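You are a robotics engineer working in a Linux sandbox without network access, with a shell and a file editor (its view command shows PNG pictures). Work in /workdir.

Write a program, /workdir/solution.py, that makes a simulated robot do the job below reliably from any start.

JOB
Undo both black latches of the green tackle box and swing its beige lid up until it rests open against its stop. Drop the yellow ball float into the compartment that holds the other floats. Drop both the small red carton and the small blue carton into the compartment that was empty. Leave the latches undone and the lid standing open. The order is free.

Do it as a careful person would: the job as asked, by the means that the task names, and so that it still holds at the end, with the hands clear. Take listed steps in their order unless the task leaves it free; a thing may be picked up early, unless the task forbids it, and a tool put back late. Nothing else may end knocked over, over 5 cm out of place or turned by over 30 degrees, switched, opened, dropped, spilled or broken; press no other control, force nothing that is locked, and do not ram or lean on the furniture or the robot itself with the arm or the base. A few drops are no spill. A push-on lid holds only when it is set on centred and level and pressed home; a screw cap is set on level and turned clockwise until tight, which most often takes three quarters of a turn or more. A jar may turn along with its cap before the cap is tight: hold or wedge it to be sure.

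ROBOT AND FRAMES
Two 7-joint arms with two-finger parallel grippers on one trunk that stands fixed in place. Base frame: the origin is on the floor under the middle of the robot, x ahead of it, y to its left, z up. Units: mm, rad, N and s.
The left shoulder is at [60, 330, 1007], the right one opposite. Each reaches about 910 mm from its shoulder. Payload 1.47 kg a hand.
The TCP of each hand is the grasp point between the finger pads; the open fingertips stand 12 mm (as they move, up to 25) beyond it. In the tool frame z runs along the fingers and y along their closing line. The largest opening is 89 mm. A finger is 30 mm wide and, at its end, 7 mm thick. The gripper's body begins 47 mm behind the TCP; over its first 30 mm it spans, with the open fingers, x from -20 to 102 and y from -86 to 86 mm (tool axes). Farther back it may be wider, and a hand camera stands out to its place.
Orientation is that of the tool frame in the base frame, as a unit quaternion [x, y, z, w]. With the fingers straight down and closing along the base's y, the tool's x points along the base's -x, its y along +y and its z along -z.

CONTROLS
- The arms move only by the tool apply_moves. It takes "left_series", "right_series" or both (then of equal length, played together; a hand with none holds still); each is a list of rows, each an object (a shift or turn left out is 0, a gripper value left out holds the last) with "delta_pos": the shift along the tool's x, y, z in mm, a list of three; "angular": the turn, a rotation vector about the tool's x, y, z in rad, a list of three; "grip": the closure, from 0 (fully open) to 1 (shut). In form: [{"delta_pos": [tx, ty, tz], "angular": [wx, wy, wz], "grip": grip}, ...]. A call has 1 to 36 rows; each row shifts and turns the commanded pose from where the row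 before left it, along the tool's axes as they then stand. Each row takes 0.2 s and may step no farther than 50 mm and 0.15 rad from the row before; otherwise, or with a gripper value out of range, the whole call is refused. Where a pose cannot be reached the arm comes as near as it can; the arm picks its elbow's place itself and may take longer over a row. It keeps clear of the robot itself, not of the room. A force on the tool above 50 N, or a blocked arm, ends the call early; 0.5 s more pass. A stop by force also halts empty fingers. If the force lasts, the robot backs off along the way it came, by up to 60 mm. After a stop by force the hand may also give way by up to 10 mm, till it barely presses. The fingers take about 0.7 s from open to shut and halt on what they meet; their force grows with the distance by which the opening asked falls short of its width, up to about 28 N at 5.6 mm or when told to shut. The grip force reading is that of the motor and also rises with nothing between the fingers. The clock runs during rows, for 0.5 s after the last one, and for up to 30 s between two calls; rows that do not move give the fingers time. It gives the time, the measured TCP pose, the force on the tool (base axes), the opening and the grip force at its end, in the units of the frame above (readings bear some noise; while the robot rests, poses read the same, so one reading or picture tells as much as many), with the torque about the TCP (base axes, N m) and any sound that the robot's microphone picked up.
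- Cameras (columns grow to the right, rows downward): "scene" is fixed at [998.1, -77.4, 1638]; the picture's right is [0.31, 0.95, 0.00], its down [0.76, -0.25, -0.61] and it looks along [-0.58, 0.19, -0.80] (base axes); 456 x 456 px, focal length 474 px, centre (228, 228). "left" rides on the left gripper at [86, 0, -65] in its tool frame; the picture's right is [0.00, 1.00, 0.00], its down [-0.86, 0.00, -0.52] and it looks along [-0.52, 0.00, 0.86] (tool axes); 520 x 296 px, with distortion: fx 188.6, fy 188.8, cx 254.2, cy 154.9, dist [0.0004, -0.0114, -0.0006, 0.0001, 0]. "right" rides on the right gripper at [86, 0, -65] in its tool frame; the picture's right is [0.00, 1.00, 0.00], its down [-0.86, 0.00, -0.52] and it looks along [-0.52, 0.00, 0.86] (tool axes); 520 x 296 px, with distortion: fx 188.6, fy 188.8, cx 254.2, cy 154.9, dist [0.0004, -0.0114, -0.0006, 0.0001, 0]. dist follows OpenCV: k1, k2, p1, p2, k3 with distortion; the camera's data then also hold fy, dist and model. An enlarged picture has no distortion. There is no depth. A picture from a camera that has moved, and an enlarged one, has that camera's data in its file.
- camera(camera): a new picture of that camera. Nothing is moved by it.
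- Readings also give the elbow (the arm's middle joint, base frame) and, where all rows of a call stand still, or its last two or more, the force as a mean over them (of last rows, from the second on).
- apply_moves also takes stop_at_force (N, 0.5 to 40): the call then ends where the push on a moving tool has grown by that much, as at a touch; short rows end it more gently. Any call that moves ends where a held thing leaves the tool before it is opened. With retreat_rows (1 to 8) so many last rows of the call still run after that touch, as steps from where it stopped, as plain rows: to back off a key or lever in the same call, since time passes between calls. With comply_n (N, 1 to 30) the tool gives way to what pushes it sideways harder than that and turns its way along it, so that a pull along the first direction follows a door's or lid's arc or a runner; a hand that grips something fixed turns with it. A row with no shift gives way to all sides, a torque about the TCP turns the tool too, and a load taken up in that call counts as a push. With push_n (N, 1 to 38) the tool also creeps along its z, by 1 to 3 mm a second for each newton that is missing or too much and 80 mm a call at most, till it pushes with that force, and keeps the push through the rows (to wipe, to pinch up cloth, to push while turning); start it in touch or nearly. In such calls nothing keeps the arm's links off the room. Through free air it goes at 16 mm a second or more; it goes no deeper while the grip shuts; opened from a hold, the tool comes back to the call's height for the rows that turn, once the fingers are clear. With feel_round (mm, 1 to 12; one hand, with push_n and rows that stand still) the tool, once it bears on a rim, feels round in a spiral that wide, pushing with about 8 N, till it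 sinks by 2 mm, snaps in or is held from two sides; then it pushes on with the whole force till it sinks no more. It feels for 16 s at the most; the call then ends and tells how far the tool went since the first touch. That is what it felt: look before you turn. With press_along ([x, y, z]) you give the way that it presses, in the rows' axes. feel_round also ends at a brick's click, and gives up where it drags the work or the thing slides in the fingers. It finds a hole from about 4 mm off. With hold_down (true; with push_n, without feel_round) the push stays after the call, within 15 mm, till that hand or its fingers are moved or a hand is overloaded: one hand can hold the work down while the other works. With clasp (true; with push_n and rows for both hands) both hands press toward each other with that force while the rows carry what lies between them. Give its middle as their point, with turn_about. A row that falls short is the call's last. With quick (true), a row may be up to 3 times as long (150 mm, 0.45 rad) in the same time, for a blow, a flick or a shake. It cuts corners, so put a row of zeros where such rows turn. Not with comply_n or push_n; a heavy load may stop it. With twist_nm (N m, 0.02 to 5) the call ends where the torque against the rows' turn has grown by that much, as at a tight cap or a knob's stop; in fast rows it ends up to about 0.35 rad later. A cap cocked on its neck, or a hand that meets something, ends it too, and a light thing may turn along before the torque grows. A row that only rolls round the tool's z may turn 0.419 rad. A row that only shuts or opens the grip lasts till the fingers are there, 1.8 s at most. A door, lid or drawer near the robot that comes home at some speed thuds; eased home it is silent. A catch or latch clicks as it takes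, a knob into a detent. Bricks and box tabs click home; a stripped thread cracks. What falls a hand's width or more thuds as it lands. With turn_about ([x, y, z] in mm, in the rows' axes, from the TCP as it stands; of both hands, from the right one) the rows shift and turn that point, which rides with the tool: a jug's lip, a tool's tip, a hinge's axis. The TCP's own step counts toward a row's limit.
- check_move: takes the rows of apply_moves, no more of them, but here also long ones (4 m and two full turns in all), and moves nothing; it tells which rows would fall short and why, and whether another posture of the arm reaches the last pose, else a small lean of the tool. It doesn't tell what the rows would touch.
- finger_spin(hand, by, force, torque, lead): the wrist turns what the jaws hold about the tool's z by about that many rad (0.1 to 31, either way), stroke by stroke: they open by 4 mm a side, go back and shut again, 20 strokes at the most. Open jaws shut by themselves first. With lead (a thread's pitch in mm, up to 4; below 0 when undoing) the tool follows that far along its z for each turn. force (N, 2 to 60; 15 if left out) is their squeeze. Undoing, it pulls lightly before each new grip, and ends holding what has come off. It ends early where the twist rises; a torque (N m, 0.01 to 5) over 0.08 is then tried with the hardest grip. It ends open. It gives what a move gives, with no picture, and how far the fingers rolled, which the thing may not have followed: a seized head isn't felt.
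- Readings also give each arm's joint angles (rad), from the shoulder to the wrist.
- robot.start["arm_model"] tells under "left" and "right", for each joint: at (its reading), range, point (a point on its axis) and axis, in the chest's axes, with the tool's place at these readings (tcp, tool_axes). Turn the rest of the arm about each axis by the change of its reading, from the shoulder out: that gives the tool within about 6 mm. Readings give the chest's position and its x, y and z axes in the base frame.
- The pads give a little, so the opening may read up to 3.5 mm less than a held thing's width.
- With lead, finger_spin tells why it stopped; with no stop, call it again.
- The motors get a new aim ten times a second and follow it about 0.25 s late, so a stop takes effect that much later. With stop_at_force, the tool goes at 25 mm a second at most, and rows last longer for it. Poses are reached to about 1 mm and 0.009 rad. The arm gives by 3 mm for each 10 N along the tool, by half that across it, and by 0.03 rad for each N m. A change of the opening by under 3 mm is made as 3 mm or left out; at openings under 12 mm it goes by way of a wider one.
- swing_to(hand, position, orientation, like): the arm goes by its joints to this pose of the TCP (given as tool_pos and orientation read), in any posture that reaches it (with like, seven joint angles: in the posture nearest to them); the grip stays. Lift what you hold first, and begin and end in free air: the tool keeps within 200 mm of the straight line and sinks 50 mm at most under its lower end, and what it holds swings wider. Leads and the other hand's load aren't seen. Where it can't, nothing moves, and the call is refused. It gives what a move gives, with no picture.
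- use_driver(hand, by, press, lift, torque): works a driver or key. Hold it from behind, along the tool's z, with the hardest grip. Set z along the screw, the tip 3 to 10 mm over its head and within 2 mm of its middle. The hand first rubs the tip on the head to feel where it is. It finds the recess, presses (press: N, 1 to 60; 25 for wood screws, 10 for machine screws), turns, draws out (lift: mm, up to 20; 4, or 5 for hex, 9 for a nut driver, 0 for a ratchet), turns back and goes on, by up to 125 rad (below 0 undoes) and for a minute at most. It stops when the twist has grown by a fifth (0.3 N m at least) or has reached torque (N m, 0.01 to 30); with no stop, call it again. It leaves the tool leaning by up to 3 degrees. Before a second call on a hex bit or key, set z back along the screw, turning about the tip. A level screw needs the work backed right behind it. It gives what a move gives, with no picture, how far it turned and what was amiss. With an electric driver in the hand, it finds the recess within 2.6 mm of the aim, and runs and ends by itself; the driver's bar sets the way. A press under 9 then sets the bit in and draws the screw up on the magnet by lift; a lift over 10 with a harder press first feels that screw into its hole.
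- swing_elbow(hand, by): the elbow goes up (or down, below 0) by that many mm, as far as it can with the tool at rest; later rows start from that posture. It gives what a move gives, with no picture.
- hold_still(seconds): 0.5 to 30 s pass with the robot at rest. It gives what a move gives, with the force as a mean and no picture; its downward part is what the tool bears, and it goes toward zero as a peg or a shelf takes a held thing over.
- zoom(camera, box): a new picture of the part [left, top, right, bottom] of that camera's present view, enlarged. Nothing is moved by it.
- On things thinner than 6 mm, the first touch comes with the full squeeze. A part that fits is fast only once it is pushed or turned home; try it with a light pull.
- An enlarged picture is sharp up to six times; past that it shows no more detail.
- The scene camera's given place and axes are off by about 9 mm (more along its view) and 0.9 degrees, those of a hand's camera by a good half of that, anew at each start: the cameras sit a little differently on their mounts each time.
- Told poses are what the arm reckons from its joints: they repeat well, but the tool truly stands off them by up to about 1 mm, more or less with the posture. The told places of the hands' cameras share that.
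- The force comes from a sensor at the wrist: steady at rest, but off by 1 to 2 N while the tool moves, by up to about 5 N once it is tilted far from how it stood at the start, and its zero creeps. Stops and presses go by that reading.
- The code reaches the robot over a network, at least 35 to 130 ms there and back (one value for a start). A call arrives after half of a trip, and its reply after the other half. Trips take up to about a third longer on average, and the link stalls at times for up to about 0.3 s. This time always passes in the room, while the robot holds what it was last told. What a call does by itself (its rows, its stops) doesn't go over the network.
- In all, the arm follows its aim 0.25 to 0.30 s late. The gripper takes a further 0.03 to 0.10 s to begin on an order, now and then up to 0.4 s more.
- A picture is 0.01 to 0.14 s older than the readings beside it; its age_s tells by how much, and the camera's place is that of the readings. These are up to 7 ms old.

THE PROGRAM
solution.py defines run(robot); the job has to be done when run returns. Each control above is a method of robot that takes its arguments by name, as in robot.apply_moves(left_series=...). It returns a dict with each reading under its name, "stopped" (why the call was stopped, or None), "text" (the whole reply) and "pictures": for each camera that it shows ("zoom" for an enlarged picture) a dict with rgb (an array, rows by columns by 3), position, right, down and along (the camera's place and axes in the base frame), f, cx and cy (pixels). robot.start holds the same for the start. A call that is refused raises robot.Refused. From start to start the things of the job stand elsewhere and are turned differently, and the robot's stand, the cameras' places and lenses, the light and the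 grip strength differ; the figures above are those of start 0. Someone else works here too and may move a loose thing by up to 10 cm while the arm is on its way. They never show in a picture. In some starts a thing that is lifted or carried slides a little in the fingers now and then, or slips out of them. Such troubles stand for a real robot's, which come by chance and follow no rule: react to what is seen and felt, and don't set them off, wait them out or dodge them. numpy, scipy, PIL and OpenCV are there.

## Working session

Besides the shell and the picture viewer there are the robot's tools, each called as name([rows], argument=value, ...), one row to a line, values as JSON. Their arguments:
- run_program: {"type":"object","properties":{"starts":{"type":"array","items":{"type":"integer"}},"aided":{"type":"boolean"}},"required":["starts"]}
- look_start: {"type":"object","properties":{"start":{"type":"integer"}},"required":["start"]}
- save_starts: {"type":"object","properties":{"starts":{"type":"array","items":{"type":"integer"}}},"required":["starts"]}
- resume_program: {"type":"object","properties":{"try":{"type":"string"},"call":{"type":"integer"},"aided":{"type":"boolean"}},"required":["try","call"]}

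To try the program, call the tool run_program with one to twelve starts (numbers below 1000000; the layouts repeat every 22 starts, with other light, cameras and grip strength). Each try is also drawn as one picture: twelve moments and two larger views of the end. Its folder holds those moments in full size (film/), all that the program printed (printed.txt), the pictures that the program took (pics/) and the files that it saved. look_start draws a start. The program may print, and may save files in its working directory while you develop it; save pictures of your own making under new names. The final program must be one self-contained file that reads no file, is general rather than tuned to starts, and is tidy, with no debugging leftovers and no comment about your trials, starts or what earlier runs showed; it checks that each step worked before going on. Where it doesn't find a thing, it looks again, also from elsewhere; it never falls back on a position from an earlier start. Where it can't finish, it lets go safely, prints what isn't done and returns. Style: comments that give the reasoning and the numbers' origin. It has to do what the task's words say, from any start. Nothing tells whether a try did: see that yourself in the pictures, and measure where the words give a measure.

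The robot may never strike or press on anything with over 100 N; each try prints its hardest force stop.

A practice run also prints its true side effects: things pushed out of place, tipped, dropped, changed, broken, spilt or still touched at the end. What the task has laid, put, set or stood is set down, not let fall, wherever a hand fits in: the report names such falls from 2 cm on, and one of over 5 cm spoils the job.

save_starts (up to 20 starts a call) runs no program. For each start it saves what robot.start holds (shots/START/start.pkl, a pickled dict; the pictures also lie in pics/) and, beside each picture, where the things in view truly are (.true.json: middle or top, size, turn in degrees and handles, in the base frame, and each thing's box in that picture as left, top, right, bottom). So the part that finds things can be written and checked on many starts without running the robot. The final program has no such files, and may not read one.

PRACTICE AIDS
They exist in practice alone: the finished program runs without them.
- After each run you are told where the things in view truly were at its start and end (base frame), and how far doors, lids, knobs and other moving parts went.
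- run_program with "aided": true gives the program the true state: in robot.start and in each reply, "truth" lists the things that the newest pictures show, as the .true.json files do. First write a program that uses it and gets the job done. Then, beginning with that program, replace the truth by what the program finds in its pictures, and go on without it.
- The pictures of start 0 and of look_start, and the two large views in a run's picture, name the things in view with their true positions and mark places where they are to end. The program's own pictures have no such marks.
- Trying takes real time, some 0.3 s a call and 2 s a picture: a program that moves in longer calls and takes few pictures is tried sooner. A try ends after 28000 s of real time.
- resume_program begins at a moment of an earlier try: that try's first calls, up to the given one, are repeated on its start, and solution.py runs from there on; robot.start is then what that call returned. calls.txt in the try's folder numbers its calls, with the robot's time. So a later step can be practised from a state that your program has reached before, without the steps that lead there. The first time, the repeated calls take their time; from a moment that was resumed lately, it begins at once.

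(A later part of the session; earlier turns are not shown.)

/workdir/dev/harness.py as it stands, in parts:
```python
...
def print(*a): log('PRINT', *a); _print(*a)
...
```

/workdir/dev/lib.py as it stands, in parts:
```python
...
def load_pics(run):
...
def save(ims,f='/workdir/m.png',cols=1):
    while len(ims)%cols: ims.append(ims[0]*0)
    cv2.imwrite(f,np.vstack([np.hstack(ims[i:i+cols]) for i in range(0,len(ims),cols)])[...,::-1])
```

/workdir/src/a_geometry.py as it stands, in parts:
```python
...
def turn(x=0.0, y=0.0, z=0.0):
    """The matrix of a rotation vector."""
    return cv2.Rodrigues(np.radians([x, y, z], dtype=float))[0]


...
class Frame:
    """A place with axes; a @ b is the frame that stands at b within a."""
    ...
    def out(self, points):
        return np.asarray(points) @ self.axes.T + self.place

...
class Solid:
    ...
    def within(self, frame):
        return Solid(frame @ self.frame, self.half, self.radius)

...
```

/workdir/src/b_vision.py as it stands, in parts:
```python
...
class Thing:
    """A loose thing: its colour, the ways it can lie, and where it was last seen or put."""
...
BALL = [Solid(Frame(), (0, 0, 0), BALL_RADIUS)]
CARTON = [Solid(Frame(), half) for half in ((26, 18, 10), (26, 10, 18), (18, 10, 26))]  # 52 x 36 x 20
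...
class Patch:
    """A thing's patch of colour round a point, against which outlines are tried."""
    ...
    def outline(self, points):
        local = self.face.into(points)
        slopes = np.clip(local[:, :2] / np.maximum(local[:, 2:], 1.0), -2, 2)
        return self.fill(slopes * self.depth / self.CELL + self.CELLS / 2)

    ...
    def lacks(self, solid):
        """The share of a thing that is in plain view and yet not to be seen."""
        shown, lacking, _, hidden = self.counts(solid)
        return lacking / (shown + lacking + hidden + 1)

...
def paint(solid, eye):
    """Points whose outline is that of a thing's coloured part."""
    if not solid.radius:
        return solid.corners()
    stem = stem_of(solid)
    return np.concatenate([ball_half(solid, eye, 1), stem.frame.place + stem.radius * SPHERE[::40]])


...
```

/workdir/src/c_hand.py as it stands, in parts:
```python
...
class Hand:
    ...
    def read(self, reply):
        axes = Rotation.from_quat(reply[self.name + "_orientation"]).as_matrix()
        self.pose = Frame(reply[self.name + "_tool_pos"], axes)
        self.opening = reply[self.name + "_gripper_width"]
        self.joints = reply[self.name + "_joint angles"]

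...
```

run_program(starts=[1000,1001,1002,1003,1004,1005,1006,1007,1008,1009,1010])

```text
start 1000: the program ran to its end; ended at 340 s after 206 calls; force stops 0; side effects: none; picture: runs/037_start1000/film.png
truly, at the start (base frame, mm): left tackle box latch middle [511.0, 95.0, 823.0], turned to -0.0 degrees (shut 0.0, open 80.0); right tackle box latch middle [511.0, -95.0, 823.0], turned to -0.0 degrees (shut 0.0, open 80.0); tackle box lid middle [599.0, 0.0, 827.0], turned to -0.0 degrees (shut 0.0, open 104.0); fishing float middle [557.0, -430.0, 778.0], turned 146.0 degrees; carton of swivels middle [467.0, -120.0, 770.0], turned -140.0 degrees; carton of snaps middle [536.0, 270.0, 770.0], turned 129.0 degrees; tackle box middle [600.0, 0.0, 791.0], turned -90.0 degrees
truly, at the end (base frame, mm): left tackle box latch middle [496.0, 93.0, 807.0], turned to 80.0 degrees (shut 0.0, open 80.0); right tackle box latch middle [501.0, -97.0, 807.0], turned to 80.0 degrees (shut 0.0, open 80.0); tackle box lid middle [719.0, 4.0, 906.0], turned to 104.0 degrees (shut 0.0, open 104.0); fishing float middle [559.0, 26.0, 782.0], turned 150.0 degrees; tackle box float compartment top [607.0, 0.0, 764.0], turned -89.0 degrees; carton of swivels middle [647.0, -110.0, 774.0], turned -151.0 degrees; tackle box flasher compartment top [609.0, -102.0, 764.0], turned -89.0 degrees; carton of snaps middle [587.0, -97.0, 774.0], turned 107.0 degrees; small lead sinker middle [542.0, 109.0, 770.0], turned -91.0 degrees; small lead sinker middle [572.0, 100.0, 770.0], turned -98.0 degrees; medium lead sinker middle [603.0, 109.0, 772.0], turned -79.0 degrees
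truly, parts that move: left tackle box latch turns from 0 (shut) to 80 (open) degrees: -0 at the start, -0 to 80 on the way, 80 at the end; right tackle box latch turns from 0 (shut) to 80 (open) degrees: -0 at the start, -0 to 80 on the way, 80 at the end; tackle box lid turns from 0 (shut) to 104 (open) degrees: -0 at the start, -0 to 104 on the way, 104 at the end
all done

start 1001: the program ran to its end; ended at 333 s after 211 calls; force stops 0; side effects: none; picture: runs/037_start1001/film.png
truly, at the start (base frame, mm): left tackle box latch middle [561.0, 145.0, 823.0], turned to -0.0 degrees (shut 0.0, open 80.0); right tackle box latch middle [561.0, -45.0, 823.0], turned to -0.0 degrees (shut 0.0, open 80.0); tackle box lid middle [649.0, 50.0, 827.0], turned to -0.0 degrees (shut 0.0, open 104.0); fishing float middle [583.0, -272.0, 778.0], turned -93.0 degrees; carton of swivels middle [502.0, -399.0, 770.0], turned -68.0 degrees; carton of snaps middle [501.0, 132.0, 770.0], turned 129.0 degrees
truly, at the end (base frame, mm): left tackle box latch middle [549.0, 145.0, 807.0], turned to 80.0 degrees (shut 0.0, open 80.0); right tackle box latch middle [550.0, -45.0, 807.0], turned to 80.0 degrees (shut 0.0, open 80.0); tackle box lid middle [771.0, 51.0, 906.0], turned to 104.0 degrees (shut 0.0, open 104.0); fishing float middle [657.0, 18.0, 782.0], turned -86.0 degrees; tackle box float compartment top [658.0, 50.0, 764.0], turned -90.0 degrees; carton of swivels middle [699.0, -64.0, 774.0], turned -89.0 degrees; tackle box flasher compartment top [659.0, -52.0, 764.0], turned -90.0 degrees; carton of snaps middle [636.0, -76.0, 774.0], turned -180.0 degrees; small lead sinker middle [595.0, 159.0, 770.0], turned -92.0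 degrees; small lead sinker middle [625.0, 151.0, 770.0], turned -99.0 degrees
truly, parts that move: left tackle box latch turns from 0 (shut) to 80 (open) degrees: -0 at the start, -0 to 80 on the way, 80 at the end; right tackle box latch turns from 0 (shut) to 80 (open) degrees: -0 at the start, -0 to 80 on the way, 80 at the end; tackle box lid turns from 0 (shut) to 104 (open) degrees: -0 at the start, -0 to 104 on the way, 104 at the end
all done

start 1002: the program ran to its end; ended at 344 s after 225 calls; force stops 0; side effects: none; picture: runs/037_start1002/film.png
truly, at the start (base frame, mm): left tackle box latch middle [561.0, 145.0, 823.0], turned to -0.0 degrees (shut 0.0, open 80.0); right tackle box latch middle [561.0, -45.0, 823.0], turned to -0.0 degrees (shut 0.0, open 80.0); tackle box lid middle [649.0, 50.0, 827.0], turned to -0.0 degrees (shut 0.0, open 104.0); fishing float middle [519.0, -392.0, 778.0], turned 78.0 degrees; carton of swivels middle [541.0, -285.0, 770.0], turned -94.0 degrees; carton of snaps middle [694.0, 272.0, 770.0], turned -128.0 degrees
truly, at the end (base frame, mm): left tackle box latch middle [546.0, 139.0, 807.0], turned to 80.0 degrees (shut 0.0, open 80.0); right tackle box latch middle [549.0, -51.0, 807.0], turned to 80.0 degrees (shut 0.0, open 80.0); tackle box lid middle [769.0, 47.0, 906.0], turned to 104.0 degrees (shut 0.0, open 104.0); fishing float middle [662.0, 14.0, 782.0], turned 80.0 degrees; tackle box float compartment top [656.0, 44.0, 764.0], turned -89.0 degrees; carton of swivels middle [699.0, -70.0, 774.0], turned -89.0 degrees; tackle box flasher compartment top [658.0, -58.0, 764.0], turned -89.0 degrees; carton of snaps middle [641.0, -63.0, 774.0], turned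 -119.0 degrees; small lead sinker middle [592.0, 154.0, 770.0], turned -92.0 degrees; small lead sinker middle [622.0, 146.0, 770.0], turned -98.0 degrees
truly, parts that move: left tackle box latch turns from 0 (shut) to 80 (open) degrees: -0 at the start, -0 to 80 on the way, 80 at the end; right tackle box latch turns from 0 (shut) to 80 (open) degrees: -0 at the start, -0 to 80 on the way, 80 at the end; tackle box lid turns from 0 (shut) to 104 (open) degrees: -0 at the start, -0 to 104 on the way, 104 at the end
all done

start 1003: the program ran to its end; ended at 340 s after 214 calls; force stops 0; side effects: none; picture: runs/037_start1003/film.png
truly, at the start (base frame, mm): left tackle box latch middle [561.0, 145.0, 823.0], turned to -0.0 degrees (shut 0.0, open 80.0); right tackle box latch middle [561.0, -45.0, 823.0], turned to -0.0 degrees (shut 0.0, open 80.0); tackle box lid middle [649.0, 50.0, 827.0], turned to -0.0 degrees (shut 0.0, open 104.0); fishing float middle [521.0, -52.0, 778.0], turned -91.0 degrees; carton of swivels middle [601.0, -440.0, 770.0], turned -136.0 degrees; carton of snaps middle [638.0, 326.0, 770.0], turned -24.0 degrees
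truly, at the end (base frame, mm): left tackle box latch middle [548.0, 142.0, 807.0], turned to 80.0 degrees (shut 0.0, open 80.0); right tackle box latch middle [551.0, -48.0, 807.0], turned to 80.0 degrees (shut 0.0, open 80.0); tackle box lid middle [770.0, 51.0, 906.0], turned to 104.0 degrees (shut 0.0, open 104.0); fishing float middle [720.0, 82.0, 780.0], turned -27.0 degrees; tackle box float compartment top [658.0, 48.0, 764.0], turned -89.0 degrees; carton of swivels middle [702.0, -60.0, 774.0], turned -88.0 degrees; tackle box flasher compartment top [660.0, -54.0, 764.0], turned -89.0 degrees; carton of snaps middle [645.0, -61.0, 774.0], turned -118.0 degrees; small lead sinker middle [593.0, 157.0, 770.0], turned -91.0 degrees; small lead sinker middle [623.0, 149.0, 770.0], turned -98.0 degrees
truly, parts that move: left tackle box latch turns from 0 (shut) to 80 (open) degrees: -0 at the start, -0 to 80 on the way, 80 at the end; right tackle box latch turns from 0 (shut) to 80 (open) degrees: -0 at the start, -0 to 80 on the way, 80 at the end; tackle box lid turns from 0 (shut) to 104 (open) degrees: -0 at the start, -0 to 104 on the way, 104 at the end
all done

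start 1004: the program ran to its end; ended at 331 s after 211 calls; force stops 0; side effects: none; picture: runs/037_start1004/film.png
truly, at the start (base frame, mm): left tackle box latch middle [561.0, 195.0, 823.0], turned to -0.0 degrees (shut 0.0, open 80.0); right tackle box latch middle [561.0, 5.0, 823.0], turned to -0.0 degrees (shut 0.0, open 80.0); tackle box lid middle [649.0, 100.0, 827.0], turned to -0.0 degrees (shut 0.0, open 104.0); fishing float middle [504.0, -366.0, 778.0], turned -131.0 degrees; carton of swivels middle [681.0, -264.0, 770.0], turned 175.0 degrees; carton of snaps middle [698.0, 399.0, 770.0], turned -123.0 degrees
truly, at the end (base frame, mm): left tackle box latch middle [553.0, 187.0, 807.0], turned to 80.0 degrees (shut 0.0, open 80.0); right tackle box latch middle [559.0, -3.0, 807.0], turned to 80.0 degrees (shut 0.0, open 80.0); tackle box lid middle [777.0, 99.0, 906.0], turned to 104.0 degrees (shut 0.0, open 104.0); fishing float middle [665.0, 65.0, 782.0], turned -125.0 degrees; tackle box float compartment top [665.0, 94.0, 764.0], turned -88.0 degrees; carton of swivels middle [705.0, -8.0, 774.0], turned 92.0 degrees; tackle box flasher compartment top [668.0, -8.0, 764.0], turned -88.0 degrees; carton of snaps middle [642.0, -19.0, 774.0], turned -87.0 degrees; small lead sinker middle [599.0, 203.0, 770.0], turned -91.0 degrees; small lead sinker middle [628.0, 195.0, 770.0], turned -97.0 degrees; medium lead sinker middle [660.0, 203.0, 772.0], turned -78.0 degrees
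truly, parts that move: left tackle box latch turns from 0 (shut) to 80 (open) degrees: -0 at the start, -0 to 80 on the way, 80 at the end; right tackle box latch turns from 0 (shut) to 80 (open) degrees: -0 at the start, -0 to 80 on the way, 80 at the end; tackle box lid turns from 0 (shut) to 104 (open) degrees: -0 at the start, -0 to 104 on the way, 104 at the end
all done

start 1005: the program ran to its end; ended at 378 s after 245 calls; force stops 0; side effects: none; picture: runs/037_start1005/film.png
truly, at the start (base frame, mm): left tackle box latch middle [561.0, 145.0, 823.0], turned to -0.0 degrees (shut 0.0, open 80.0); right tackle box latch middle [561.0, -45.0, 823.0], turned to -0.0 degrees (shut 0.0, open 80.0); tackle box lid middle [649.0, 50.0, 827.0], turned to -0.0 degrees (shut 0.0, open 104.0); fishing float middle [545.0, -140.0, 778.0], turned -141.0 degrees; carton of swivels middle [512.0, -394.0, 770.0], turned 164.0 degrees; carton of snaps middle [549.0, 334.0, 770.0], turned 80.0 degrees
truly, at the end (base frame, mm): left tackle box latch middle [545.0, 141.0, 807.0], turned to 80.0 degrees (shut 0.0, open 80.0); right tackle box latch middle [551.0, -48.0, 807.0], turned to 80.0 degrees (shut 0.0, open 80.0); tackle box lid middle [769.0, 53.0, 906.0], turned to 104.0 degrees (shut 0.0, open 104.0); fishing float middle [662.0, 19.0, 782.0], turned -140.0 degrees; tackle box float compartment top [656.0, 49.0, 764.0], turned -88.0 degrees; carton of swivels middle [698.0, -60.0, 774.0], turned 91.0 degrees; tackle box flasher compartment top [659.0, -53.0, 764.0], turned -88.0 degrees; carton of snaps middle [636.0, -66.0, 774.0], turned 91.0 degrees; small lead sinker middle [591.0, 157.0, 770.0], turned -91.0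 degrees; small lead sinker middle [621.0, 150.0, 770.0], turned -97.0 degrees
truly, parts that move: left tackle box latch turns from 0 (shut) to 80 (open) degrees: -0 at the start, -0 to 80 on the way, 80 at the end; right tackle box latch turns from 0 (shut) to 80 (open) degrees: -0 at the start, -0 to 80 on the way, 80 at the end; tackle box lid turns from 0 (shut) to 104 (open) degrees: -0 at the start, -0 to 104 on the way, 104 at the end
trying the blue carton again, since the fingers met something on the way down
all done

start 1006: the program ran to its end; ended at 343 s after 208 calls; force stops 0; side effects: none; picture: runs/037_start1006/film.png
truly, at the start (base frame, mm): left tackle box latch middle [561.0, 95.0, 823.0], turned to -0.0 degrees (shut 0.0, open 80.0); right tackle box latch middle [561.0, -95.0, 823.0], turned to -0.0 degrees (shut 0.0, open 80.0); tackle box lid middle [649.0, 0.0, 827.0], turned to -0.0 degrees (shut 0.0, open 104.0); fishing float middle [673.0, -476.0, 778.0], turned 114.0 degrees; carton of swivels middle [561.0, -439.0, 770.0], turned 49.0 degrees; carton of snaps middle [660.0, 213.0, 770.0], turned -128.0 degrees
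truly, at the end (base frame, mm): left tackle box latch middle [550.0, 89.0, 807.0], turned to 80.0 degrees (shut 0.0, open 80.0); right tackle box latch middle [559.0, -101.0, 807.0], turned to 80.0 degrees (shut 0.0, open 80.0); tackle box lid middle [775.0, 4.0, 906.0], turned to 104.0 degrees (shut 0.0, open 104.0); fishing float middle [666.0, -33.0, 782.0], turned 115.0 degrees; tackle box float compartment top [663.0, -2.0, 764.0], turned -87.0 degrees; carton of swivels middle [706.0, -112.0, 774.0], turned 93.0 degrees; tackle box flasher compartment top [667.0, -104.0, 764.0], turned -87.0 degrees; carton of snaps middle [645.0, -97.0, 774.0], turned -72.0 degrees; small lead sinker middle [596.0, 106.0, 770.0], turned -90.0 degrees
truly, parts that move: left tackle box latch turns from 0 (shut) to 80 (open) degrees: -0 at the start, -0 to 80 on the way, 80 at the end; right tackle box latch turns from 0 (shut) to 80 (open) degrees: -0 at the start, -0 to 80 on the way, 80 at the end; tackle box lid turns from 0 (shut) to 104 (open) degrees: -0 at the start, -0 to 104 on the way, 104 at the end
all done

start 1007: the program ran to its end; ended at 340 s after 217 calls; force stops 0; side effects: none; picture: runs/037_start1007/film.png
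truly, at the start (base frame, mm): left tackle box latch middle [561.0, 195.0, 823.0], turned to -0.0 degrees (shut 0.0, open 80.0); right tackle box latch middle [561.0, 5.0, 823.0], turned to -0.0 degrees (shut 0.0, open 80.0); tackle box lid middle [649.0, 100.0, 827.0], turned to -0.0 degrees (shut 0.0, open 104.0); fishing float middle [546.0, -150.0, 778.0], turned -3.0 degrees; carton of swivels middle [557.0, -438.0, 770.0], turned 99.0 degrees; carton of snaps middle [718.0, 297.0, 770.0], turned 14.0 degrees
truly, at the end (base frame, mm): left tackle box latch middle [553.0, 187.0, 807.0], turned to 80.0 degrees (shut 0.0, open 80.0); right tackle box latch middle [562.0, -2.0, 807.0], turned to 80.0 degrees (shut 0.0, open 80.0); tackle box lid middle [778.0, 102.0, 906.0], turned to 104.0 degrees (shut 0.0, open 104.0); fishing float middle [673.0, 66.0, 782.0], turned -16.0 degrees; tackle box float compartment top [666.0, 96.0, 764.0], turned -87.0 degrees; carton of swivels middle [710.0, -12.0, 774.0], turned 93.0 degrees; tackle box flasher compartment top [670.0, -6.0, 764.0], turned -87.0 degrees; carton of snaps middle [645.0, 9.0, 774.0], turned 2.0 degrees; small lead sinker middle [599.0, 203.0, 770.0], turned -90.0 degrees; small lead sinker middle [628.0, 196.0, 770.0], turned -96.0 degrees; medium lead sinker middle [660.0, 205.0, 772.0], turned -78.0 degrees
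truly, parts that move: left tackle box latch turns from 0 (shut) to 80 (open) degrees: -0 at the start, -0 to 80 on the way, 80 at the end; right tackle box latch turns from 0 (shut) to 80 (open) degrees: -0 at the start, -0 to 80 on the way, 80 at the end; tackle box lid turns from 0 (shut) to 104 (open) degrees: -0 at the start, -0 to 104 on the way, 104 at the end
all done

start 1008: the program ran to its end; ended at 306 s after 202 calls; force stops 0; side effects: none; picture: runs/037_start1008/film.png
truly, at the start (base frame, mm): left tackle box latch middle [561.0, 95.0, 823.0], turned to -0.0 degrees (shut 0.0, open 80.0); right tackle box latch middle [561.0, -95.0, 823.0], turned to -0.0 degrees (shut 0.0, open 80.0); tackle box lid middle [649.0, 0.0, 827.0], turned to -0.0 degrees (shut 0.0, open 104.0); fishing float middle [552.0, -299.0, 778.0], turned 35.0 degrees; carton of swivels middle [539.0, -431.0, 770.0], turned 105.0 degrees; carton of snaps middle [718.0, 275.0, 770.0], turned 87.0 degrees
truly, at the end (base frame, mm): left tackle box latch middle [553.0, 88.0, 807.0], turned to 80.0 degrees (shut 0.0, open 80.0); right tackle box latch middle [556.0, -102.0, 807.0], turned to 80.0 degrees (shut 0.0, open 80.0); tackle box lid middle [775.0, -2.0, 906.0], turned to 104.0 degrees (shut 0.0, open 104.0); fishing float middle [661.0, -34.0, 782.0], turned 33.0 degrees; tackle box float compartment top [663.0, -6.0, 764.0], turned -89.0 degrees; carton of swivels middle [703.0, -118.0, 774.0], turned 90.0 degrees; tackle box flasher compartment top [665.0, -108.0, 764.0], turned -89.0 degrees; carton of snaps middle [639.0, -110.0, 774.0], turned 106.0 degrees
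truly, parts that move: left tackle box latch turns from 0 (shut) to 80 (open) degrees: -0 at the start, -0 to 80 on the way, 80 at the end; right tackle box latch turns from 0 (shut) to 80 (open) degrees: -0 at the start, -0 to 80 on the way, 80 at the end; tackle box lid turns from 0 (shut) to 104 (open) degrees: -0 at the start, -0 to 104 on the way, 104 at the end
all done

start 1009: the program ran to its end; ended at 362 s after 239 calls; force stops 0; side effects: none; picture: runs/037_start1009/film.png
truly, at the start (base frame, mm): left tackle box latch middle [561.0, 195.0, 823.0], turned to -0.0 degrees (shut 0.0, open 80.0); right tackle box latch middle [561.0, 5.0, 823.0], turned to -0.0 degrees (shut 0.0, open 80.0); tackle box lid middle [649.0, 100.0, 827.0], turned to -0.0 degrees (shut 0.0, open 104.0); fishing float middle [552.0, -109.0, 778.0], turned -103.0 degrees; carton of swivels middle [691.0, -358.0, 770.0], turned 33.0 degrees; carton of snaps middle [691.0, 380.0, 770.0], turned 103.0 degrees
truly, at the end (base frame, mm): left tackle box latch middle [553.0, 188.0, 807.0], turned to 80.0 degrees (shut 0.0, open 80.0); right tackle box latch middle [561.0, -2.0, 807.0], turned to 80.0 degrees (shut 0.0, open 80.0); tackle box lid middle [778.0, 102.0, 906.0], turned to 104.0 degrees (shut 0.0, open 104.0); fishing float middle [670.0, 65.0, 782.0], turned -104.0 degrees; tackle box float compartment top [666.0, 96.0, 764.0], turned -88.0 degrees; carton of swivels middle [713.0, -18.0, 774.0], turned 93.0 degrees; tackle box flasher compartment top [670.0, -6.0, 764.0], turned -88.0 degrees; carton of snaps middle [649.0, -14.0, 774.0], turned 92.0 degrees; small lead sinker middle [599.0, 204.0, 770.0], turned -90.0 degrees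; small lead sinker middle [629.0, 197.0, 770.0], turned -97.0 degrees; medium lead sinker middle [660.0, 205.0, 772.0], turned -78.0 degrees
truly, parts that move: left tackle box latch turns from 0 (shut) to 80 (open) degrees: -0 at the start, -0 to 80 on the way, 80 at the end; right tackle box latch turns from 0 (shut) to 80 (open) degrees: -0 at the start, -0 to 80 on the way, 80 at the end; tackle box lid turns from 0 (shut) to 104 (open) degrees: -0 at the start, -0 to 104 on the way, 104 at the end
trying the red carton again, since it no longer lies where it was seen
all done

start 1010: the program ran to its end; ended at 342 s after 212 calls; force stops 0; side effects: none; picture: runs/037_start1010/film.png
truly, at the start (base frame, mm): left tackle box latch middle [561.0, 95.0, 823.0], turned to -0.0 degrees (shut 0.0, open 80.0); right tackle box latch middle [561.0, -95.0, 823.0], turned to -0.0 degrees (shut 0.0, open 80.0); tackle box lid middle [649.0, 0.0, 827.0], turned to -0.0 degrees (shut 0.0, open 104.0); fishing float middle [512.0, -324.0, 778.0], turned 111.0 degrees; carton of swivels middle [571.0, -354.0, 770.0], turned 1.0 degrees; carton of snaps middle [619.0, 222.0, 770.0], turned 66.0 degrees
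truly, at the end (base frame, mm): left tackle box latch middle [551.0, 89.0, 807.0], turned to 80.0 degrees (shut 0.0, open 80.0); right tackle box latch middle [552.0, -101.0, 807.0], turned to 80.0 degrees (shut 0.0, open 80.0); tackle box lid middle [772.0, -4.0, 906.0], turned to 104.0 degrees (shut 0.0, open 104.0); fishing float middle [610.0, 22.0, 782.0], turned 92.0 degrees; tackle box float compartment top [660.0, -6.0, 764.0], turned -90.0 degrees; carton of swivels middle [698.0, -119.0, 774.0], turned 88.0 degrees; tackle box flasher compartment top [660.0, -108.0, 764.0], turned -90.0 degrees; carton of snaps middle [637.0, -117.0, 774.0], turned 74.0 degrees
truly, parts that move: left tackle box latch turns from 0 (shut) to 80 (open) degrees: -0 at the start, -0 to 80 on the way, 80 at the end; right tackle box latch turns from 0 (shut) to 80 (open) degrees: -0 at the start, -0 to 80 on the way, 80 at the end; tackle box lid turns from 0 (shut) to 104 (open) degrees: -0 at the start, -0 to 104 on the way, 104 at the end
all done
```

```bash
cd /workdir; ls runs/037_start1005 runs/037_start1005/pics | head -80; sed -n 130,185p runs/037_start1005/calls.txt | cut -c1-220
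```

```text
runs/037_start1005:
calls.txt
film
film.png
pics
printed.txt
solution.py

runs/037_start1005/pics:
000_left.json
000_left.png
000_right.json
000_right.png
000_scene.json
000_scene.png
006_left.json
006_left.png
010_left.json
010_left.png
014_left.json
014_left.png
022_right.json
022_right.png
026_right.json
026_right.png
030_right.json
030_right.png
038_left.json
038_left.png
052_left.json
052_left.png
063_left.json
063_left.png
075_left.json
075_left.png
084_left.json
084_left.png
094_right.json
094_right.png
105_right.json
105_right.png
113_right.json
113_right.png
130_left.json
130_left.png
138_left.json
138_left.png
141_left.json
141_left.png
148_right.json
148_right.png
154_right.json
154_right.png
157_right.json
157_right.png
163_right.json
163_right.png
168_right.json
168_right.png
175_right.json
175_right.png
178_right.json
178_right.png
181_right.json
181_right.png
185_right.json
185_right.png
190_right.json
190_right.png
200_right.json
200_right.png
203_right.json
203_right.png
206_right.json
206_right.png
212_right.json
212_right.png
215_right.json
215_right.png
222_right.json
130 218.9 s apply_moves
131 219.0 s camera
132 220.3 s apply_moves
133 220.6 s check_move
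134 221.5 s apply_moves
135 223.2 s apply_moves
136 224.4 s apply_moves
137 224.5 s camera
138 228.2 s check_move
139 228.4 s check_move
140 230.5 s apply_moves
141 230.6 s camera
142 234.8 s apply_moves
143 235.9 s apply_moves
144 237.2 s apply_moves
145 237.6 s check_move
146 241.5 s apply_moves
147 241.6 s camera
148 243.9 s check_move
149 246.9 s apply_moves
150 247.0 s camera
151 250.4 s check_move
152 253.7 s apply_moves
153 253.8 s camera
154 257.7 s check_move
155 261.4 s apply_moves
156 261.6 s camera
157 262.2 s check_move
158 266.5 s check_move
159 266.7 s check_move
160 267.8 s apply_moves
161 268.0 s camera
162 269.1 s apply_moves
163 271.3 s apply_moves
164 272.4 s apply_moves
165 272.6 s check_move
166 274.8 s apply_moves
167 276.1 s swing_to
168 276.4 s check_move
169 278.1 s apply_moves
170 278.2 s camera
171 279.1 s check_move
172 281.2 s apply_moves
173 281.4 s camera
174 282.5 s check_move
175 285.6 s apply_moves
176 285.7 s camera
177 287.1 s check_move
178 291.0 s check_move
179 291.2 s check_move
180 292.9 s apply_moves
181 293.0 s camera
182 294.0 s apply_moves
183 296.6 s apply_moves
184 296.8 s camera
185 298.8 s apply_moves
```

View /workdir/runs/037_start1005/film.png

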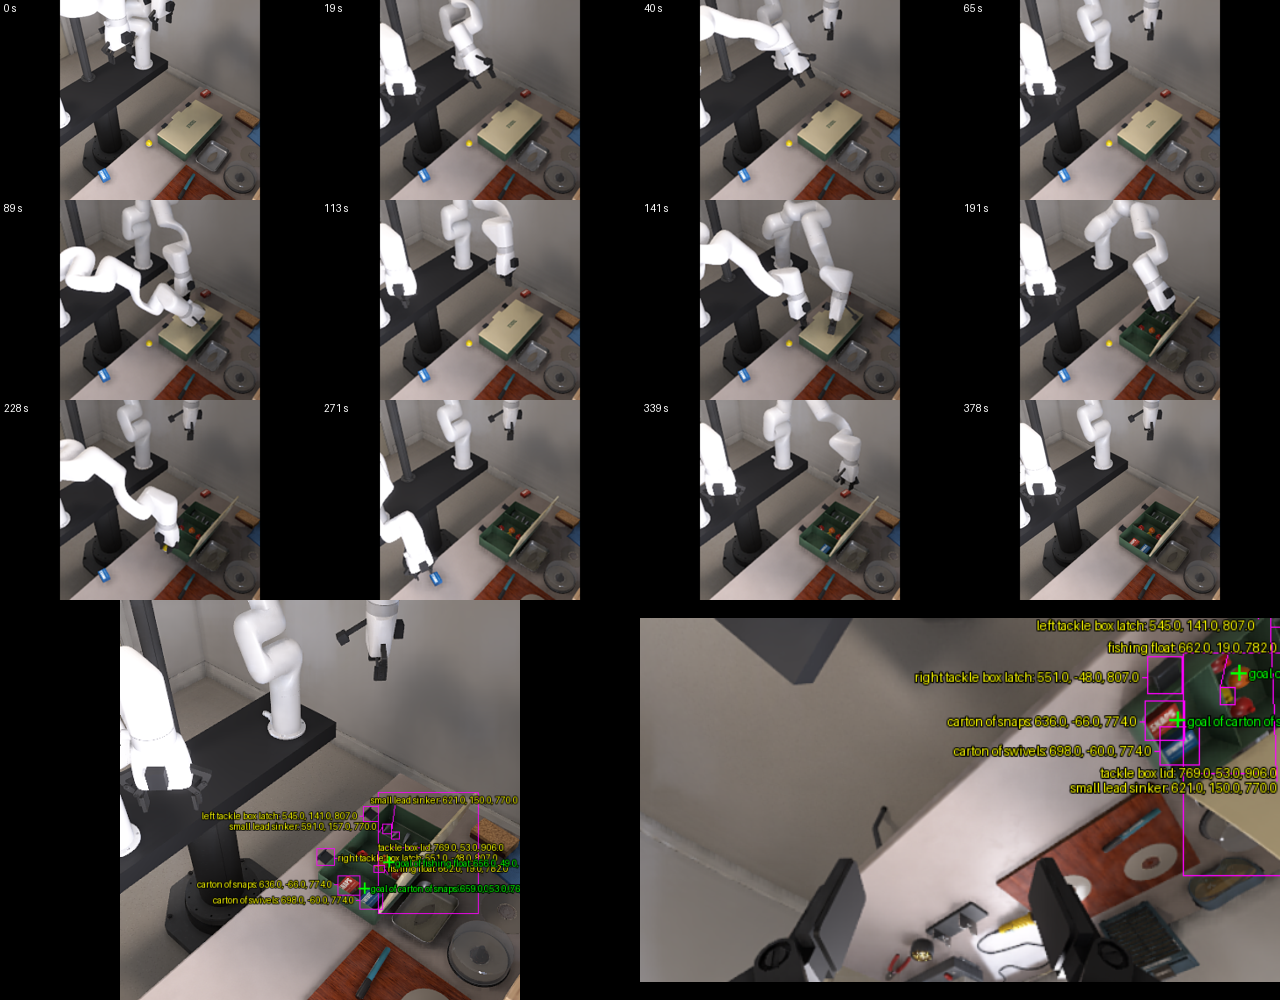

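```bash
cd /workdir && python3 - <<'E'
from PIL import Image, ImageDraw
import json
d='runs/037_start1005/pics/'
import glob,os
fs=sorted(glob.glob(d+'*_right.png'))
print([os.path.basename(f)[:3] for f in fs])
sel=[f for f in fs if 175<=int(os.path.basename(f)[:3])<=222][:9]
W=Image.new('RGB',(520*3,296*3))
for i,f in enumerate(sel):
    im=Image.open(f).convert('RGB'); ImageDraw.Draw(im).text((5,5),os.path.basename(f),fill='yellow'); W.paste(im,(520*(i%3),296*(i//3)))
    print(f, json.load(open(f[:-4]+'.json'))['position'])
W.save('m_1005.png')
E
```

```text
['000', '022', '026', '030', '094', '105', '113', '148', '154', '157', '163', '168', '175', '178', '181', '185', '190', '200', '203', '206', '212', '215', '222', '226', '230', '237']
runs/037_start1005/pics/175_right.png [571.6, 8.9, 1002.2]
runs/037_start1005/pics/178_right.png [619.9, 81.7, 1005.0]
runs/037_start1005/pics/181_right.png [599.6, -59.6, 997.1]
runs/037_start1005/pics/185_right.png [426.8, -357.6, 988.5]
runs/037_start1005/pics/190_right.png [429.5, -370.7, 909.6]
runs/037_start1005/pics/200_right.png [430.0, -356.0, 990.2]
runs/037_start1005/pics/203_right.png [550.3, -292.5, 995.5]
runs/037_start1005/pics/206_right.png [546.2, -435.7, 1000.8]
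runs/037_start1005/pics/212_right.png [492.2, -348.5, 919.6]
```

View /workdir/m_1005.png

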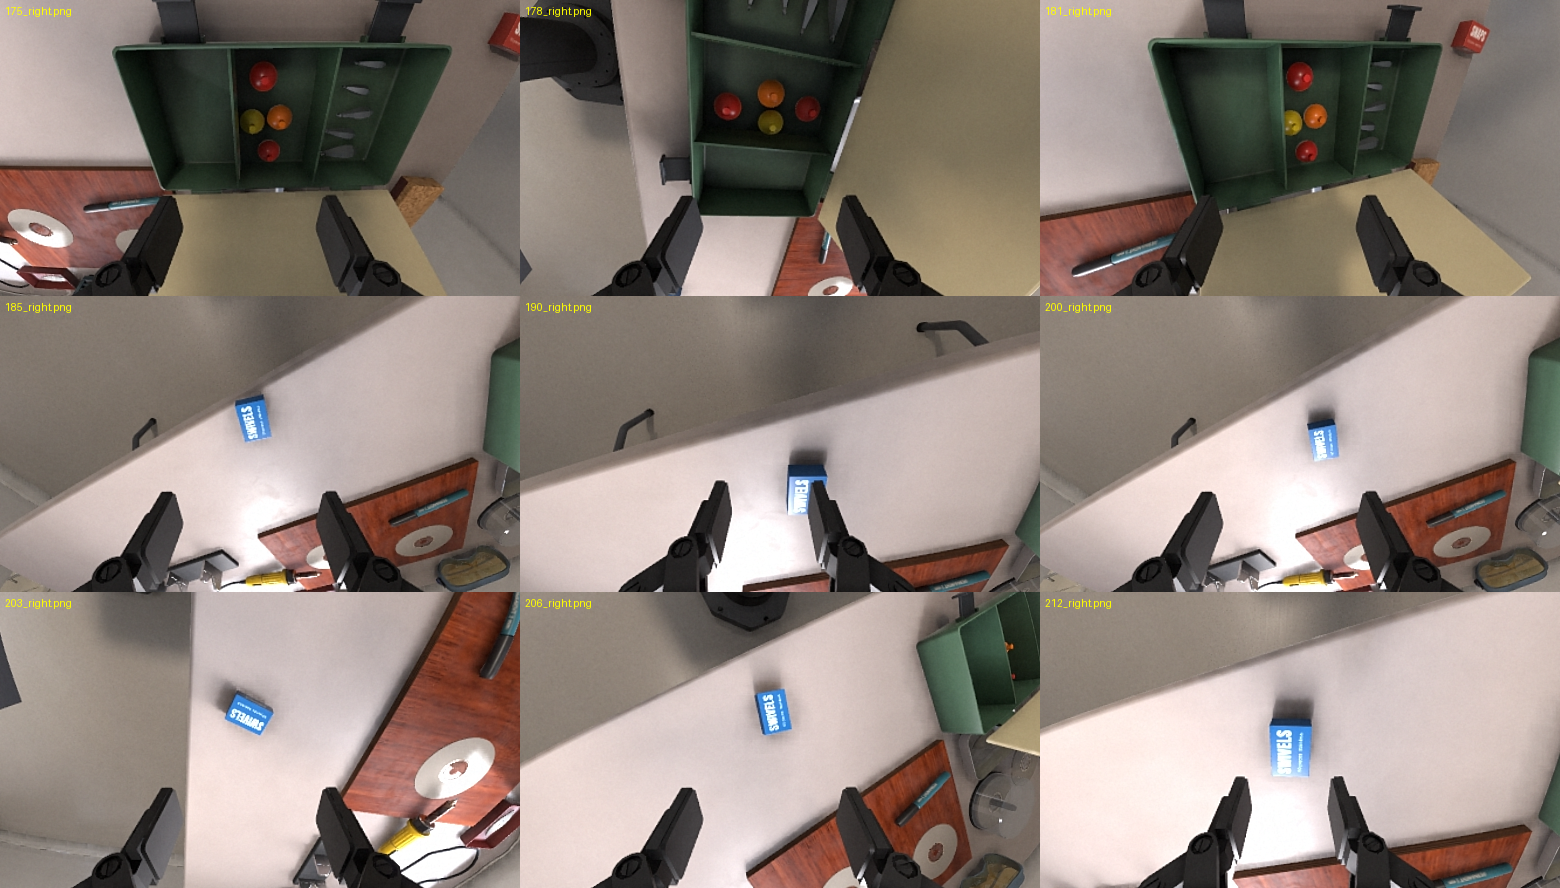

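```bash
cd /workdir && cat dev/lib.py; sed -n 1,60p dev/t_reg.py; python3 - <<'E'
from PIL import Image
import numpy as np
a=np.array(Image.open('/workdir/runs/037_start1005/pics/190_right.png').convert('RGB')).astype(float)
print(a[150:215:8,225:270:8].mean(2).round())
E
```

```text
import pickle, glob, numpy as np
src=''.join(open(f).read() for f in sorted(glob.glob('/workdir/src/*.py')))
exec(src)
np.set_printoptions(precision=2, suppress=True, linewidth=200)
def load_pics(run):
    out=[]
    for d in pickle.load(open(f'/workdir/runs/{run}/pics.pkl','rb')):
        eye=Eye.__new__(Eye); eye.white=d['white']; eye.mount=d['mount']; eye.doubt=3.0
        pl,ax=d['told']
        data=dict(rgb=d['rgb'],position=pl,right=ax[:,0],down=ax[:,1],along=ax[:,2],f=d['focal'][0],fy=d['focal'][1],cx=d['centre'][0]+.5,cy=d['centre'][1]+.5,dist=d['dist'])
        pose=Frame(*d['pose'])
        p=Picture(data,eye,[s.within(pose) for s in finger_solids(d['opening'])])
        p.n=d['n']; p.d=d; p.pose=pose
        if d['box']:
            b=Box(Frame(d['box'][0],d['box'][1])); b.lid=d['box'][2]; b.latches=d['box'][3]; p.box=b; b.floats=[Solid(Frame(*f),(0,0,0),BALL_RADIUS) for f in d.get('floats') or []]
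        else: p.box=None
        p.T={t['name']:t for t in d['truth']}
        out.append(p)
    if out and 'floats' not in out[0].d:
        L=[l for l in open(f'/workdir/runs/{run}/log.txt') if ' BAY 0.0' in l]
        if L:
            n=int(L[-1].split()[1][1:]); q=[p for p in out if p.n==n][0]
            fl=[s.within(q.box.frame.inverse()) for s in bay_contents(q,q.box,0.0)[0]]
            for p in out:
                if p.n>n: p.box.floats=fl
    return out
def true_box(p):
    """true frame from the latches/lid truth"""
    L=p.T
    t=L.get('tackle box')
    if t: return level(t['centre'][0],t['centre'][1],760,t['yaw']+90)
def draw(p,lines=(),dots=(),k=3):
    im=cv2.resize(np.clip(p.rgb*1.4,0,255).astype(np.uint8),None,fx=k,fy=k,interpolation=cv2.INTER_CUBIC)
    for px,c in dots:
        for q in np.atleast_2d(px): cv2.circle(im,tuple(np.rint((q+.5)*k-.5).astype(int).tolist()),2,c,-1)
    return im
def save(ims,f='/workdir/m.png',cols=1):
    while len(ims)%cols: ims.append(ims[0]*0)
    cv2.imwrite(f,np.vstack([np.hstack(ims[i:i+cols]) for i in range(0,len(ims),cols)])[...,::-1])
"""offline regression on stored pictures: t_reg.py RUNNO..."""
exec(open('/workdir/dev/lib.py').read())
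import sys,re,os
from multiprocessing import Pool
NAMES = {'yellow float': 'fishing float', 'blue carton': 'carton of swivels', 'red carton': 'carton of snaps'}
def one(d):
    run=os.path.basename(d); L=open(d+'/log.txt').read().split('\n'); out=[]
    P={p.n:p for p in load_pics(run)}
    things={t.name:t for t in [Thing("yellow float", yellow, BALL), Thing("blue carton", carton_blue, CARTON),Thing("red carton", carton_red, CARTON)]}
    cur=None
    for l in L:
        if '#' not in l[:8]: continue
        n=int(l.split()[1][1:]); p=P.get(n)
        if 'LOCATED' in l: cur=things[' '.join(l.split()[3:5])]
        if p is None: continue
        if ' BOX ' in l or 'BOXCHECK' in l:
            lid=p.T.get('tackle box lid')
            if not lid: continue
            op=lid['now']>45; f=fit_box([p],p.box.frame,op); g=fit_box([p],p.box.frame,not op)
            out.append(('box%d'%op if ' BOX ' in l else 'watch',run,n,f and np.abs((f.out(HINGE)-lid['pivot'])[:2]).max(),g is not None))
        if ' BAY 0.0' in l:
            fl,_=bay_contents(p,p.box,0.0); tr=[t for t in p.d['truth'] if t['name']=='fishing float']
            for s in fl: out.append(('bay',run,n,min(np.linalg.norm((s.frame.place-t['centre'])[:2]) for t in tr),len(fl)))
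        if 'LOCATED' in l or (' LOAD ' in l and 0):
            tr=[t for t in p.d['truth'] if t['name']==NAMES[cur.name]]
            if not tr: continue
            if ' LOAD ' in l:
                t=min(tr,key=lambda t:np.linalg.norm(p.pose.place-t['centre']))
                a=turn(z=t['yaw']) if t['tilt']<3 or cur.shapes is BALL else None
                if a is None: continue
                c=np.array(t['centre'])-(3*p.pose.axes[:,2]*-1 if cur.shapes is BALL else 0)
                load=cur.shapes[0].within(Frame(c,a)).within(p.pose.inverse())
                m,s=fit_load(p,cur,p.pose,load); out.append(('load',run,n,apart(s,load),m))
            else:
                ss=sightings(p,cur,p.box)
                for th in things.values():
                    for m,s in sightings(p,th,p.box):
                        e=min([np.linalg.norm((s.frame.place-t['centre'])[:2]) for t in p.d['truth'] if t['name']==NAMES[th.name]],default=999)
                        if e>25: out.append(('false',run,n,e,m,th.name,p.box.frame.into(s.frame.place).round()))
                if not ss: out.append(('loc',run,n,None,0)); continue
                m,s=ss[0]; e=min(np.linalg.norm((s.frame.place-t['centre'])[:2]) for t in tr)
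                out.append(('loc',run,n,e,m))
    return out
ds=sorted(sum((glob.glob(f'/workdir/runs/{a}_*') for a in sys.argv[1:]),[]))
R=sum(Pool(2).map(one,ds),[])
for k in ('box0','box1','watch','loc','load','bay','false'):
    r=[x for x in R if x[0]==k]; e=[x[3] for x in r if x[3] is not None]
    if not r: continue
    print(k,len(r),'none',len(r)-len(e),'err',np.percentile(e,[50,90,100]),'x',np.percentile([float(x[4]) for x in r],[0,10,50,100]))
    for x in r:
        if x[3] is None or x[3]>4.5 or (k in('loc','load') and x[4]<0.86): print('    ',x[1:3],x[3] and round(x[3],1),round(float(x[4]),2),*x[5:])
[[208. 208. 205. 203. 202. 193.]
 [209. 207. 210. 208. 200. 188.]
 [214. 212. 216. 215. 200. 187.]
 [222. 215. 216. 208. 194. 180.]
 [224. 221. 219. 216. 192. 182.]
 [225. 228. 227. 220. 201. 188.]
 [232. 232. 235. 233. 212. 187.]
 [234. 242. 245. 244. 232. 207.]
 [240. 248. 249. 248. 233. 227.]]
```

```bash
cd /workdir && cat > dev/t_pre.py <<'E'
exec(open('/workdir/dev/lib.py').read())
import sys,re,os
from multiprocessing import Pool
NAMES = {'yellow float': 'fishing float', 'blue carton': 'carton of swivels', 'red carton': 'carton of snaps'}
def feats(p,th,solid):
    patch=Patch(p,th.colour,solid.frame.place,p.box)
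    o=patch.outline(paint(solid,patch.eye)); n=o.sum()+1
    return (o&patch.filled).sum()/n, patch.lacks(solid), (o&patch.clear&~patch.seen).sum()/n, (o&~patch.clear).sum()/n
def one(d):
    run=os.path.basename(d); L=open(d+'/log.txt').read().split('\n'); out=[]
    P={p.n:p for p in load_pics(run)}
    things={t.name:t for t in [Thing("yellow float", yellow, BALL), Thing("blue carton", carton_blue, CARTON),Thing("red carton", carton_red, CARTON)]}
    cur=None; rng=np.random.default_rng(0); k=0
    for l in L:
        if '#' not in l[:8]: continue
        n=int(l.split()[1][1:]); p=P.get(n)
        if 'LOCATED' in l: cur=things[' '.join(l.split()[3:5])]
        if '>> pick' in l: k=0
        if p is None or ' PRE ' not in l: continue
        k+=1
        m=re.search(r'err \[(.*?)\]',l)
        if not m: continue
        e=np.array(m.group(1).split(),float)
        tr=[t for t in p.d['truth'] if t['name']==NAMES[cur.name]]
        t=min(tr,key=lambda t:np.linalg.norm(p.pose.place-t['centre']))
        if t.get('tilt',0)>5: continue
        c=np.array(t['centre'])-(0,0,3*(cur.shapes is BALL))
        s=cur.shapes[0].within(Frame(c+e,turn(z=t['yaw'])))
        out.append((run,n,cur.name,k,'moved' if np.linalg.norm(e)>20 else 'still',np.linalg.norm(e),*feats(p,cur,s)))
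    return out
ds=sorted(sum((glob.glob(f'/workdir/runs/{a}_*') for a in sys.argv[1:]),[]))
R=sum(Pool(2).map(one,ds),[])
for kind in ('still','moved'):
    r=[x for x in R if x[4]==kind]; print(kind,len(r))
    r.sort(key=lambda x:x[6])
    for x in r[:28]: print('  ',x[:4],'err %.0f shown %.2f lacks %.2f glare %.2f blocked %.2f'%x[5:])
E
python3 dev/t_pre.py 031 032 033 034 035 036
```

```text
still 374
   ('032_start79', 131, 'yellow float', 2) err 2 shown 0.00 lacks 0.00 glare 0.00 blocked 1.00
   ('033_start66', 142, 'yellow float', 2) err 2 shown 0.00 lacks 0.00 glare 0.00 blocked 1.00
   ('034_start72', 121, 'yellow float', 2) err 2 shown 0.00 lacks 0.00 glare 0.00 blocked 1.00
   ('033_start66', 121, 'yellow float', 2) err 2 shown 0.00 lacks 0.00 glare 0.00 blocked 1.00
   ('036_start101', 131, 'yellow float', 2) err 1 shown 0.01 lacks 0.00 glare 0.00 blocked 0.99
   ('031_start54', 164, 'blue carton', 2) err 19 shown 0.02 lacks 0.07 glare 0.00 blocked 0.93
   ('034_start69', 211, 'blue carton', 2) err 2 shown 0.06 lacks 0.08 glare 0.00 blocked 0.94
   ('035_start88', 121, 'yellow float', 2) err 1 shown 0.09 lacks 0.02 glare 0.00 blocked 0.92
   ('036_start94', 131, 'yellow float', 2) err 2 shown 0.10 lacks 0.10 glare 0.00 blocked 0.80
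   ('036_start98', 149, 'blue carton', 2) err 1 shown 0.11 lacks 0.07 glare 0.00 blocked 0.84
   ('033_start63', 168, 'yellow float', 2) err 2 shown 0.17 lacks 0.07 glare 0.00 blocked 0.76
   ('033_start64', 229, 'blue carton', 2) err 2 shown 0.20 lacks 0.03 glare 0.00 blocked 0.79
   ('033_start63', 147, 'yellow float', 2) err 1 shown 0.20 lacks 0.08 glare 0.00 blocked 0.72
   ('033_start63', 189, 'yellow float', 2) err 1 shown 0.23 lacks 0.07 glare 0.00 blocked 0.70
   ('034_start72', 273, 'red carton', 2) err 3 shown 0.29 lacks 0.01 glare 0.00 blocked 0.81
   ('033_start67', 212, 'blue carton', 2) err 2 shown 0.31 lacks 0.00 glare 0.03 blocked 0.66
   ('031_start59', 160, 'blue carton', 2) err 3 shown 0.34 lacks 0.04 glare 0.62 blocked 0.00
   ('036_start97', 163, 'blue carton', 2) err 1 shown 0.40 lacks 0.20 glare 0.00 blocked 0.50
   ('032_start79', 128, 'yellow float', 1) err 2 shown 0.42 lacks 0.16 glare 0.00 blocked 0.42
   ('032_start76', 145, 'blue carton', 2) err 2 shown 0.42 lacks 0.11 glare 0.00 blocked 0.55
   ('033_start66', 304, 'red carton', 2) err 3 shown 0.44 lacks 0.06 glare 0.00 blocked 0.50
   ('031_start57', 118, 'yellow float', 1) err 4 shown 0.46 lacks 0.10 glare 0.00 blocked 0.44
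   ('036_start98', 146, 'blue carton', 1) err 2 shown 0.49 lacks 0.03 glare 0.05 blocked 0.45
   ('034_start73', 227, 'blue carton', 2) err 2 shown 0.49 lacks 0.49 glare 0.02 blocked 0.00
   ('031_start53', 154, 'blue carton', 2) err 4 shown 0.51 lacks 0.22 glare 0.27 blocked 0.00
   ('035_start89', 169, 'blue carton', 2) err 2 shown 0.51 lacks 0.12 glare 0.36 blocked 0.00
   ('033_start65', 254, 'red carton', 2) err 3 shown 0.52 lacks 0.03 glare 0.00 blocked 0.56
   ('035_start87', 175, 'blue carton', 2) err 1 shown 0.57 lacks 0.01 glare 0.42 blocked 0.00
moved 15
   ('033_start64', 122, 'yellow float', 1) err 51 shown 0.00 lacks 1.00 glare 0.00 blocked 0.00
   ('034_start71', 175, 'blue carton', 2) err 97 shown 0.00 lacks 1.00 glare 0.00 blocked 0.00
   ('035_start87', 154, 'blue carton', 2) err 72 shown 0.00 lacks 0.80 glare 0.20 blocked 0.00
   ('035_start89', 148, 'blue carton', 2) err 69 shown 0.00 lacks 1.00 glare 0.00 blocked 0.00
   ('035_start91', 155, 'blue carton', 2) err 59 shown 0.00 lacks 1.00 glare 0.00 blocked 0.00
   ('036_start95', 118, 'yellow float', 1) err 67 shown 0.00 lacks 1.00 glare 0.00 blocked 0.00
   ('036_start97', 142, 'blue carton', 2) err 99 shown 0.00 lacks 1.00 glare 0.00 blocked 0.00
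   ('036_start98', 181, 'red carton', 2) err 80 shown 0.00 lacks 1.00 glare 0.00 blocked 0.00
   ('036_start99', 121, 'yellow float', 2) err 73 shown 0.00 lacks 1.00 glare 0.00 blocked 0.00
   ('035_start82', 142, 'blue carton', 2) err 81 shown 0.01 lacks 0.98 glare 0.00 blocked 0.01
   ('033_start68', 197, 'blue carton', 1) err 58 shown 0.05 lacks 0.95 glare 0.00 blocked 0.00
   ('031_start50', 121, 'yellow float', 2) err 38 shown 0.12 lacks 0.76 glare 0.00 blocked 0.12
   ('034_start73', 180, 'blue carton', 1) err 42 shown 0.22 lacks 0.78 glare 0.00 blocked 0.00
   ('034_start71', 224, 'blue carton', 1) err 88 shown 0.73 lacks 0.27 glare 0.00 blocked 0.00
   ('034_start71', 227, 'blue carton', 2) err 88 shown 0.76 lacks 0.09 glare 0.00 blocked 0.15
```

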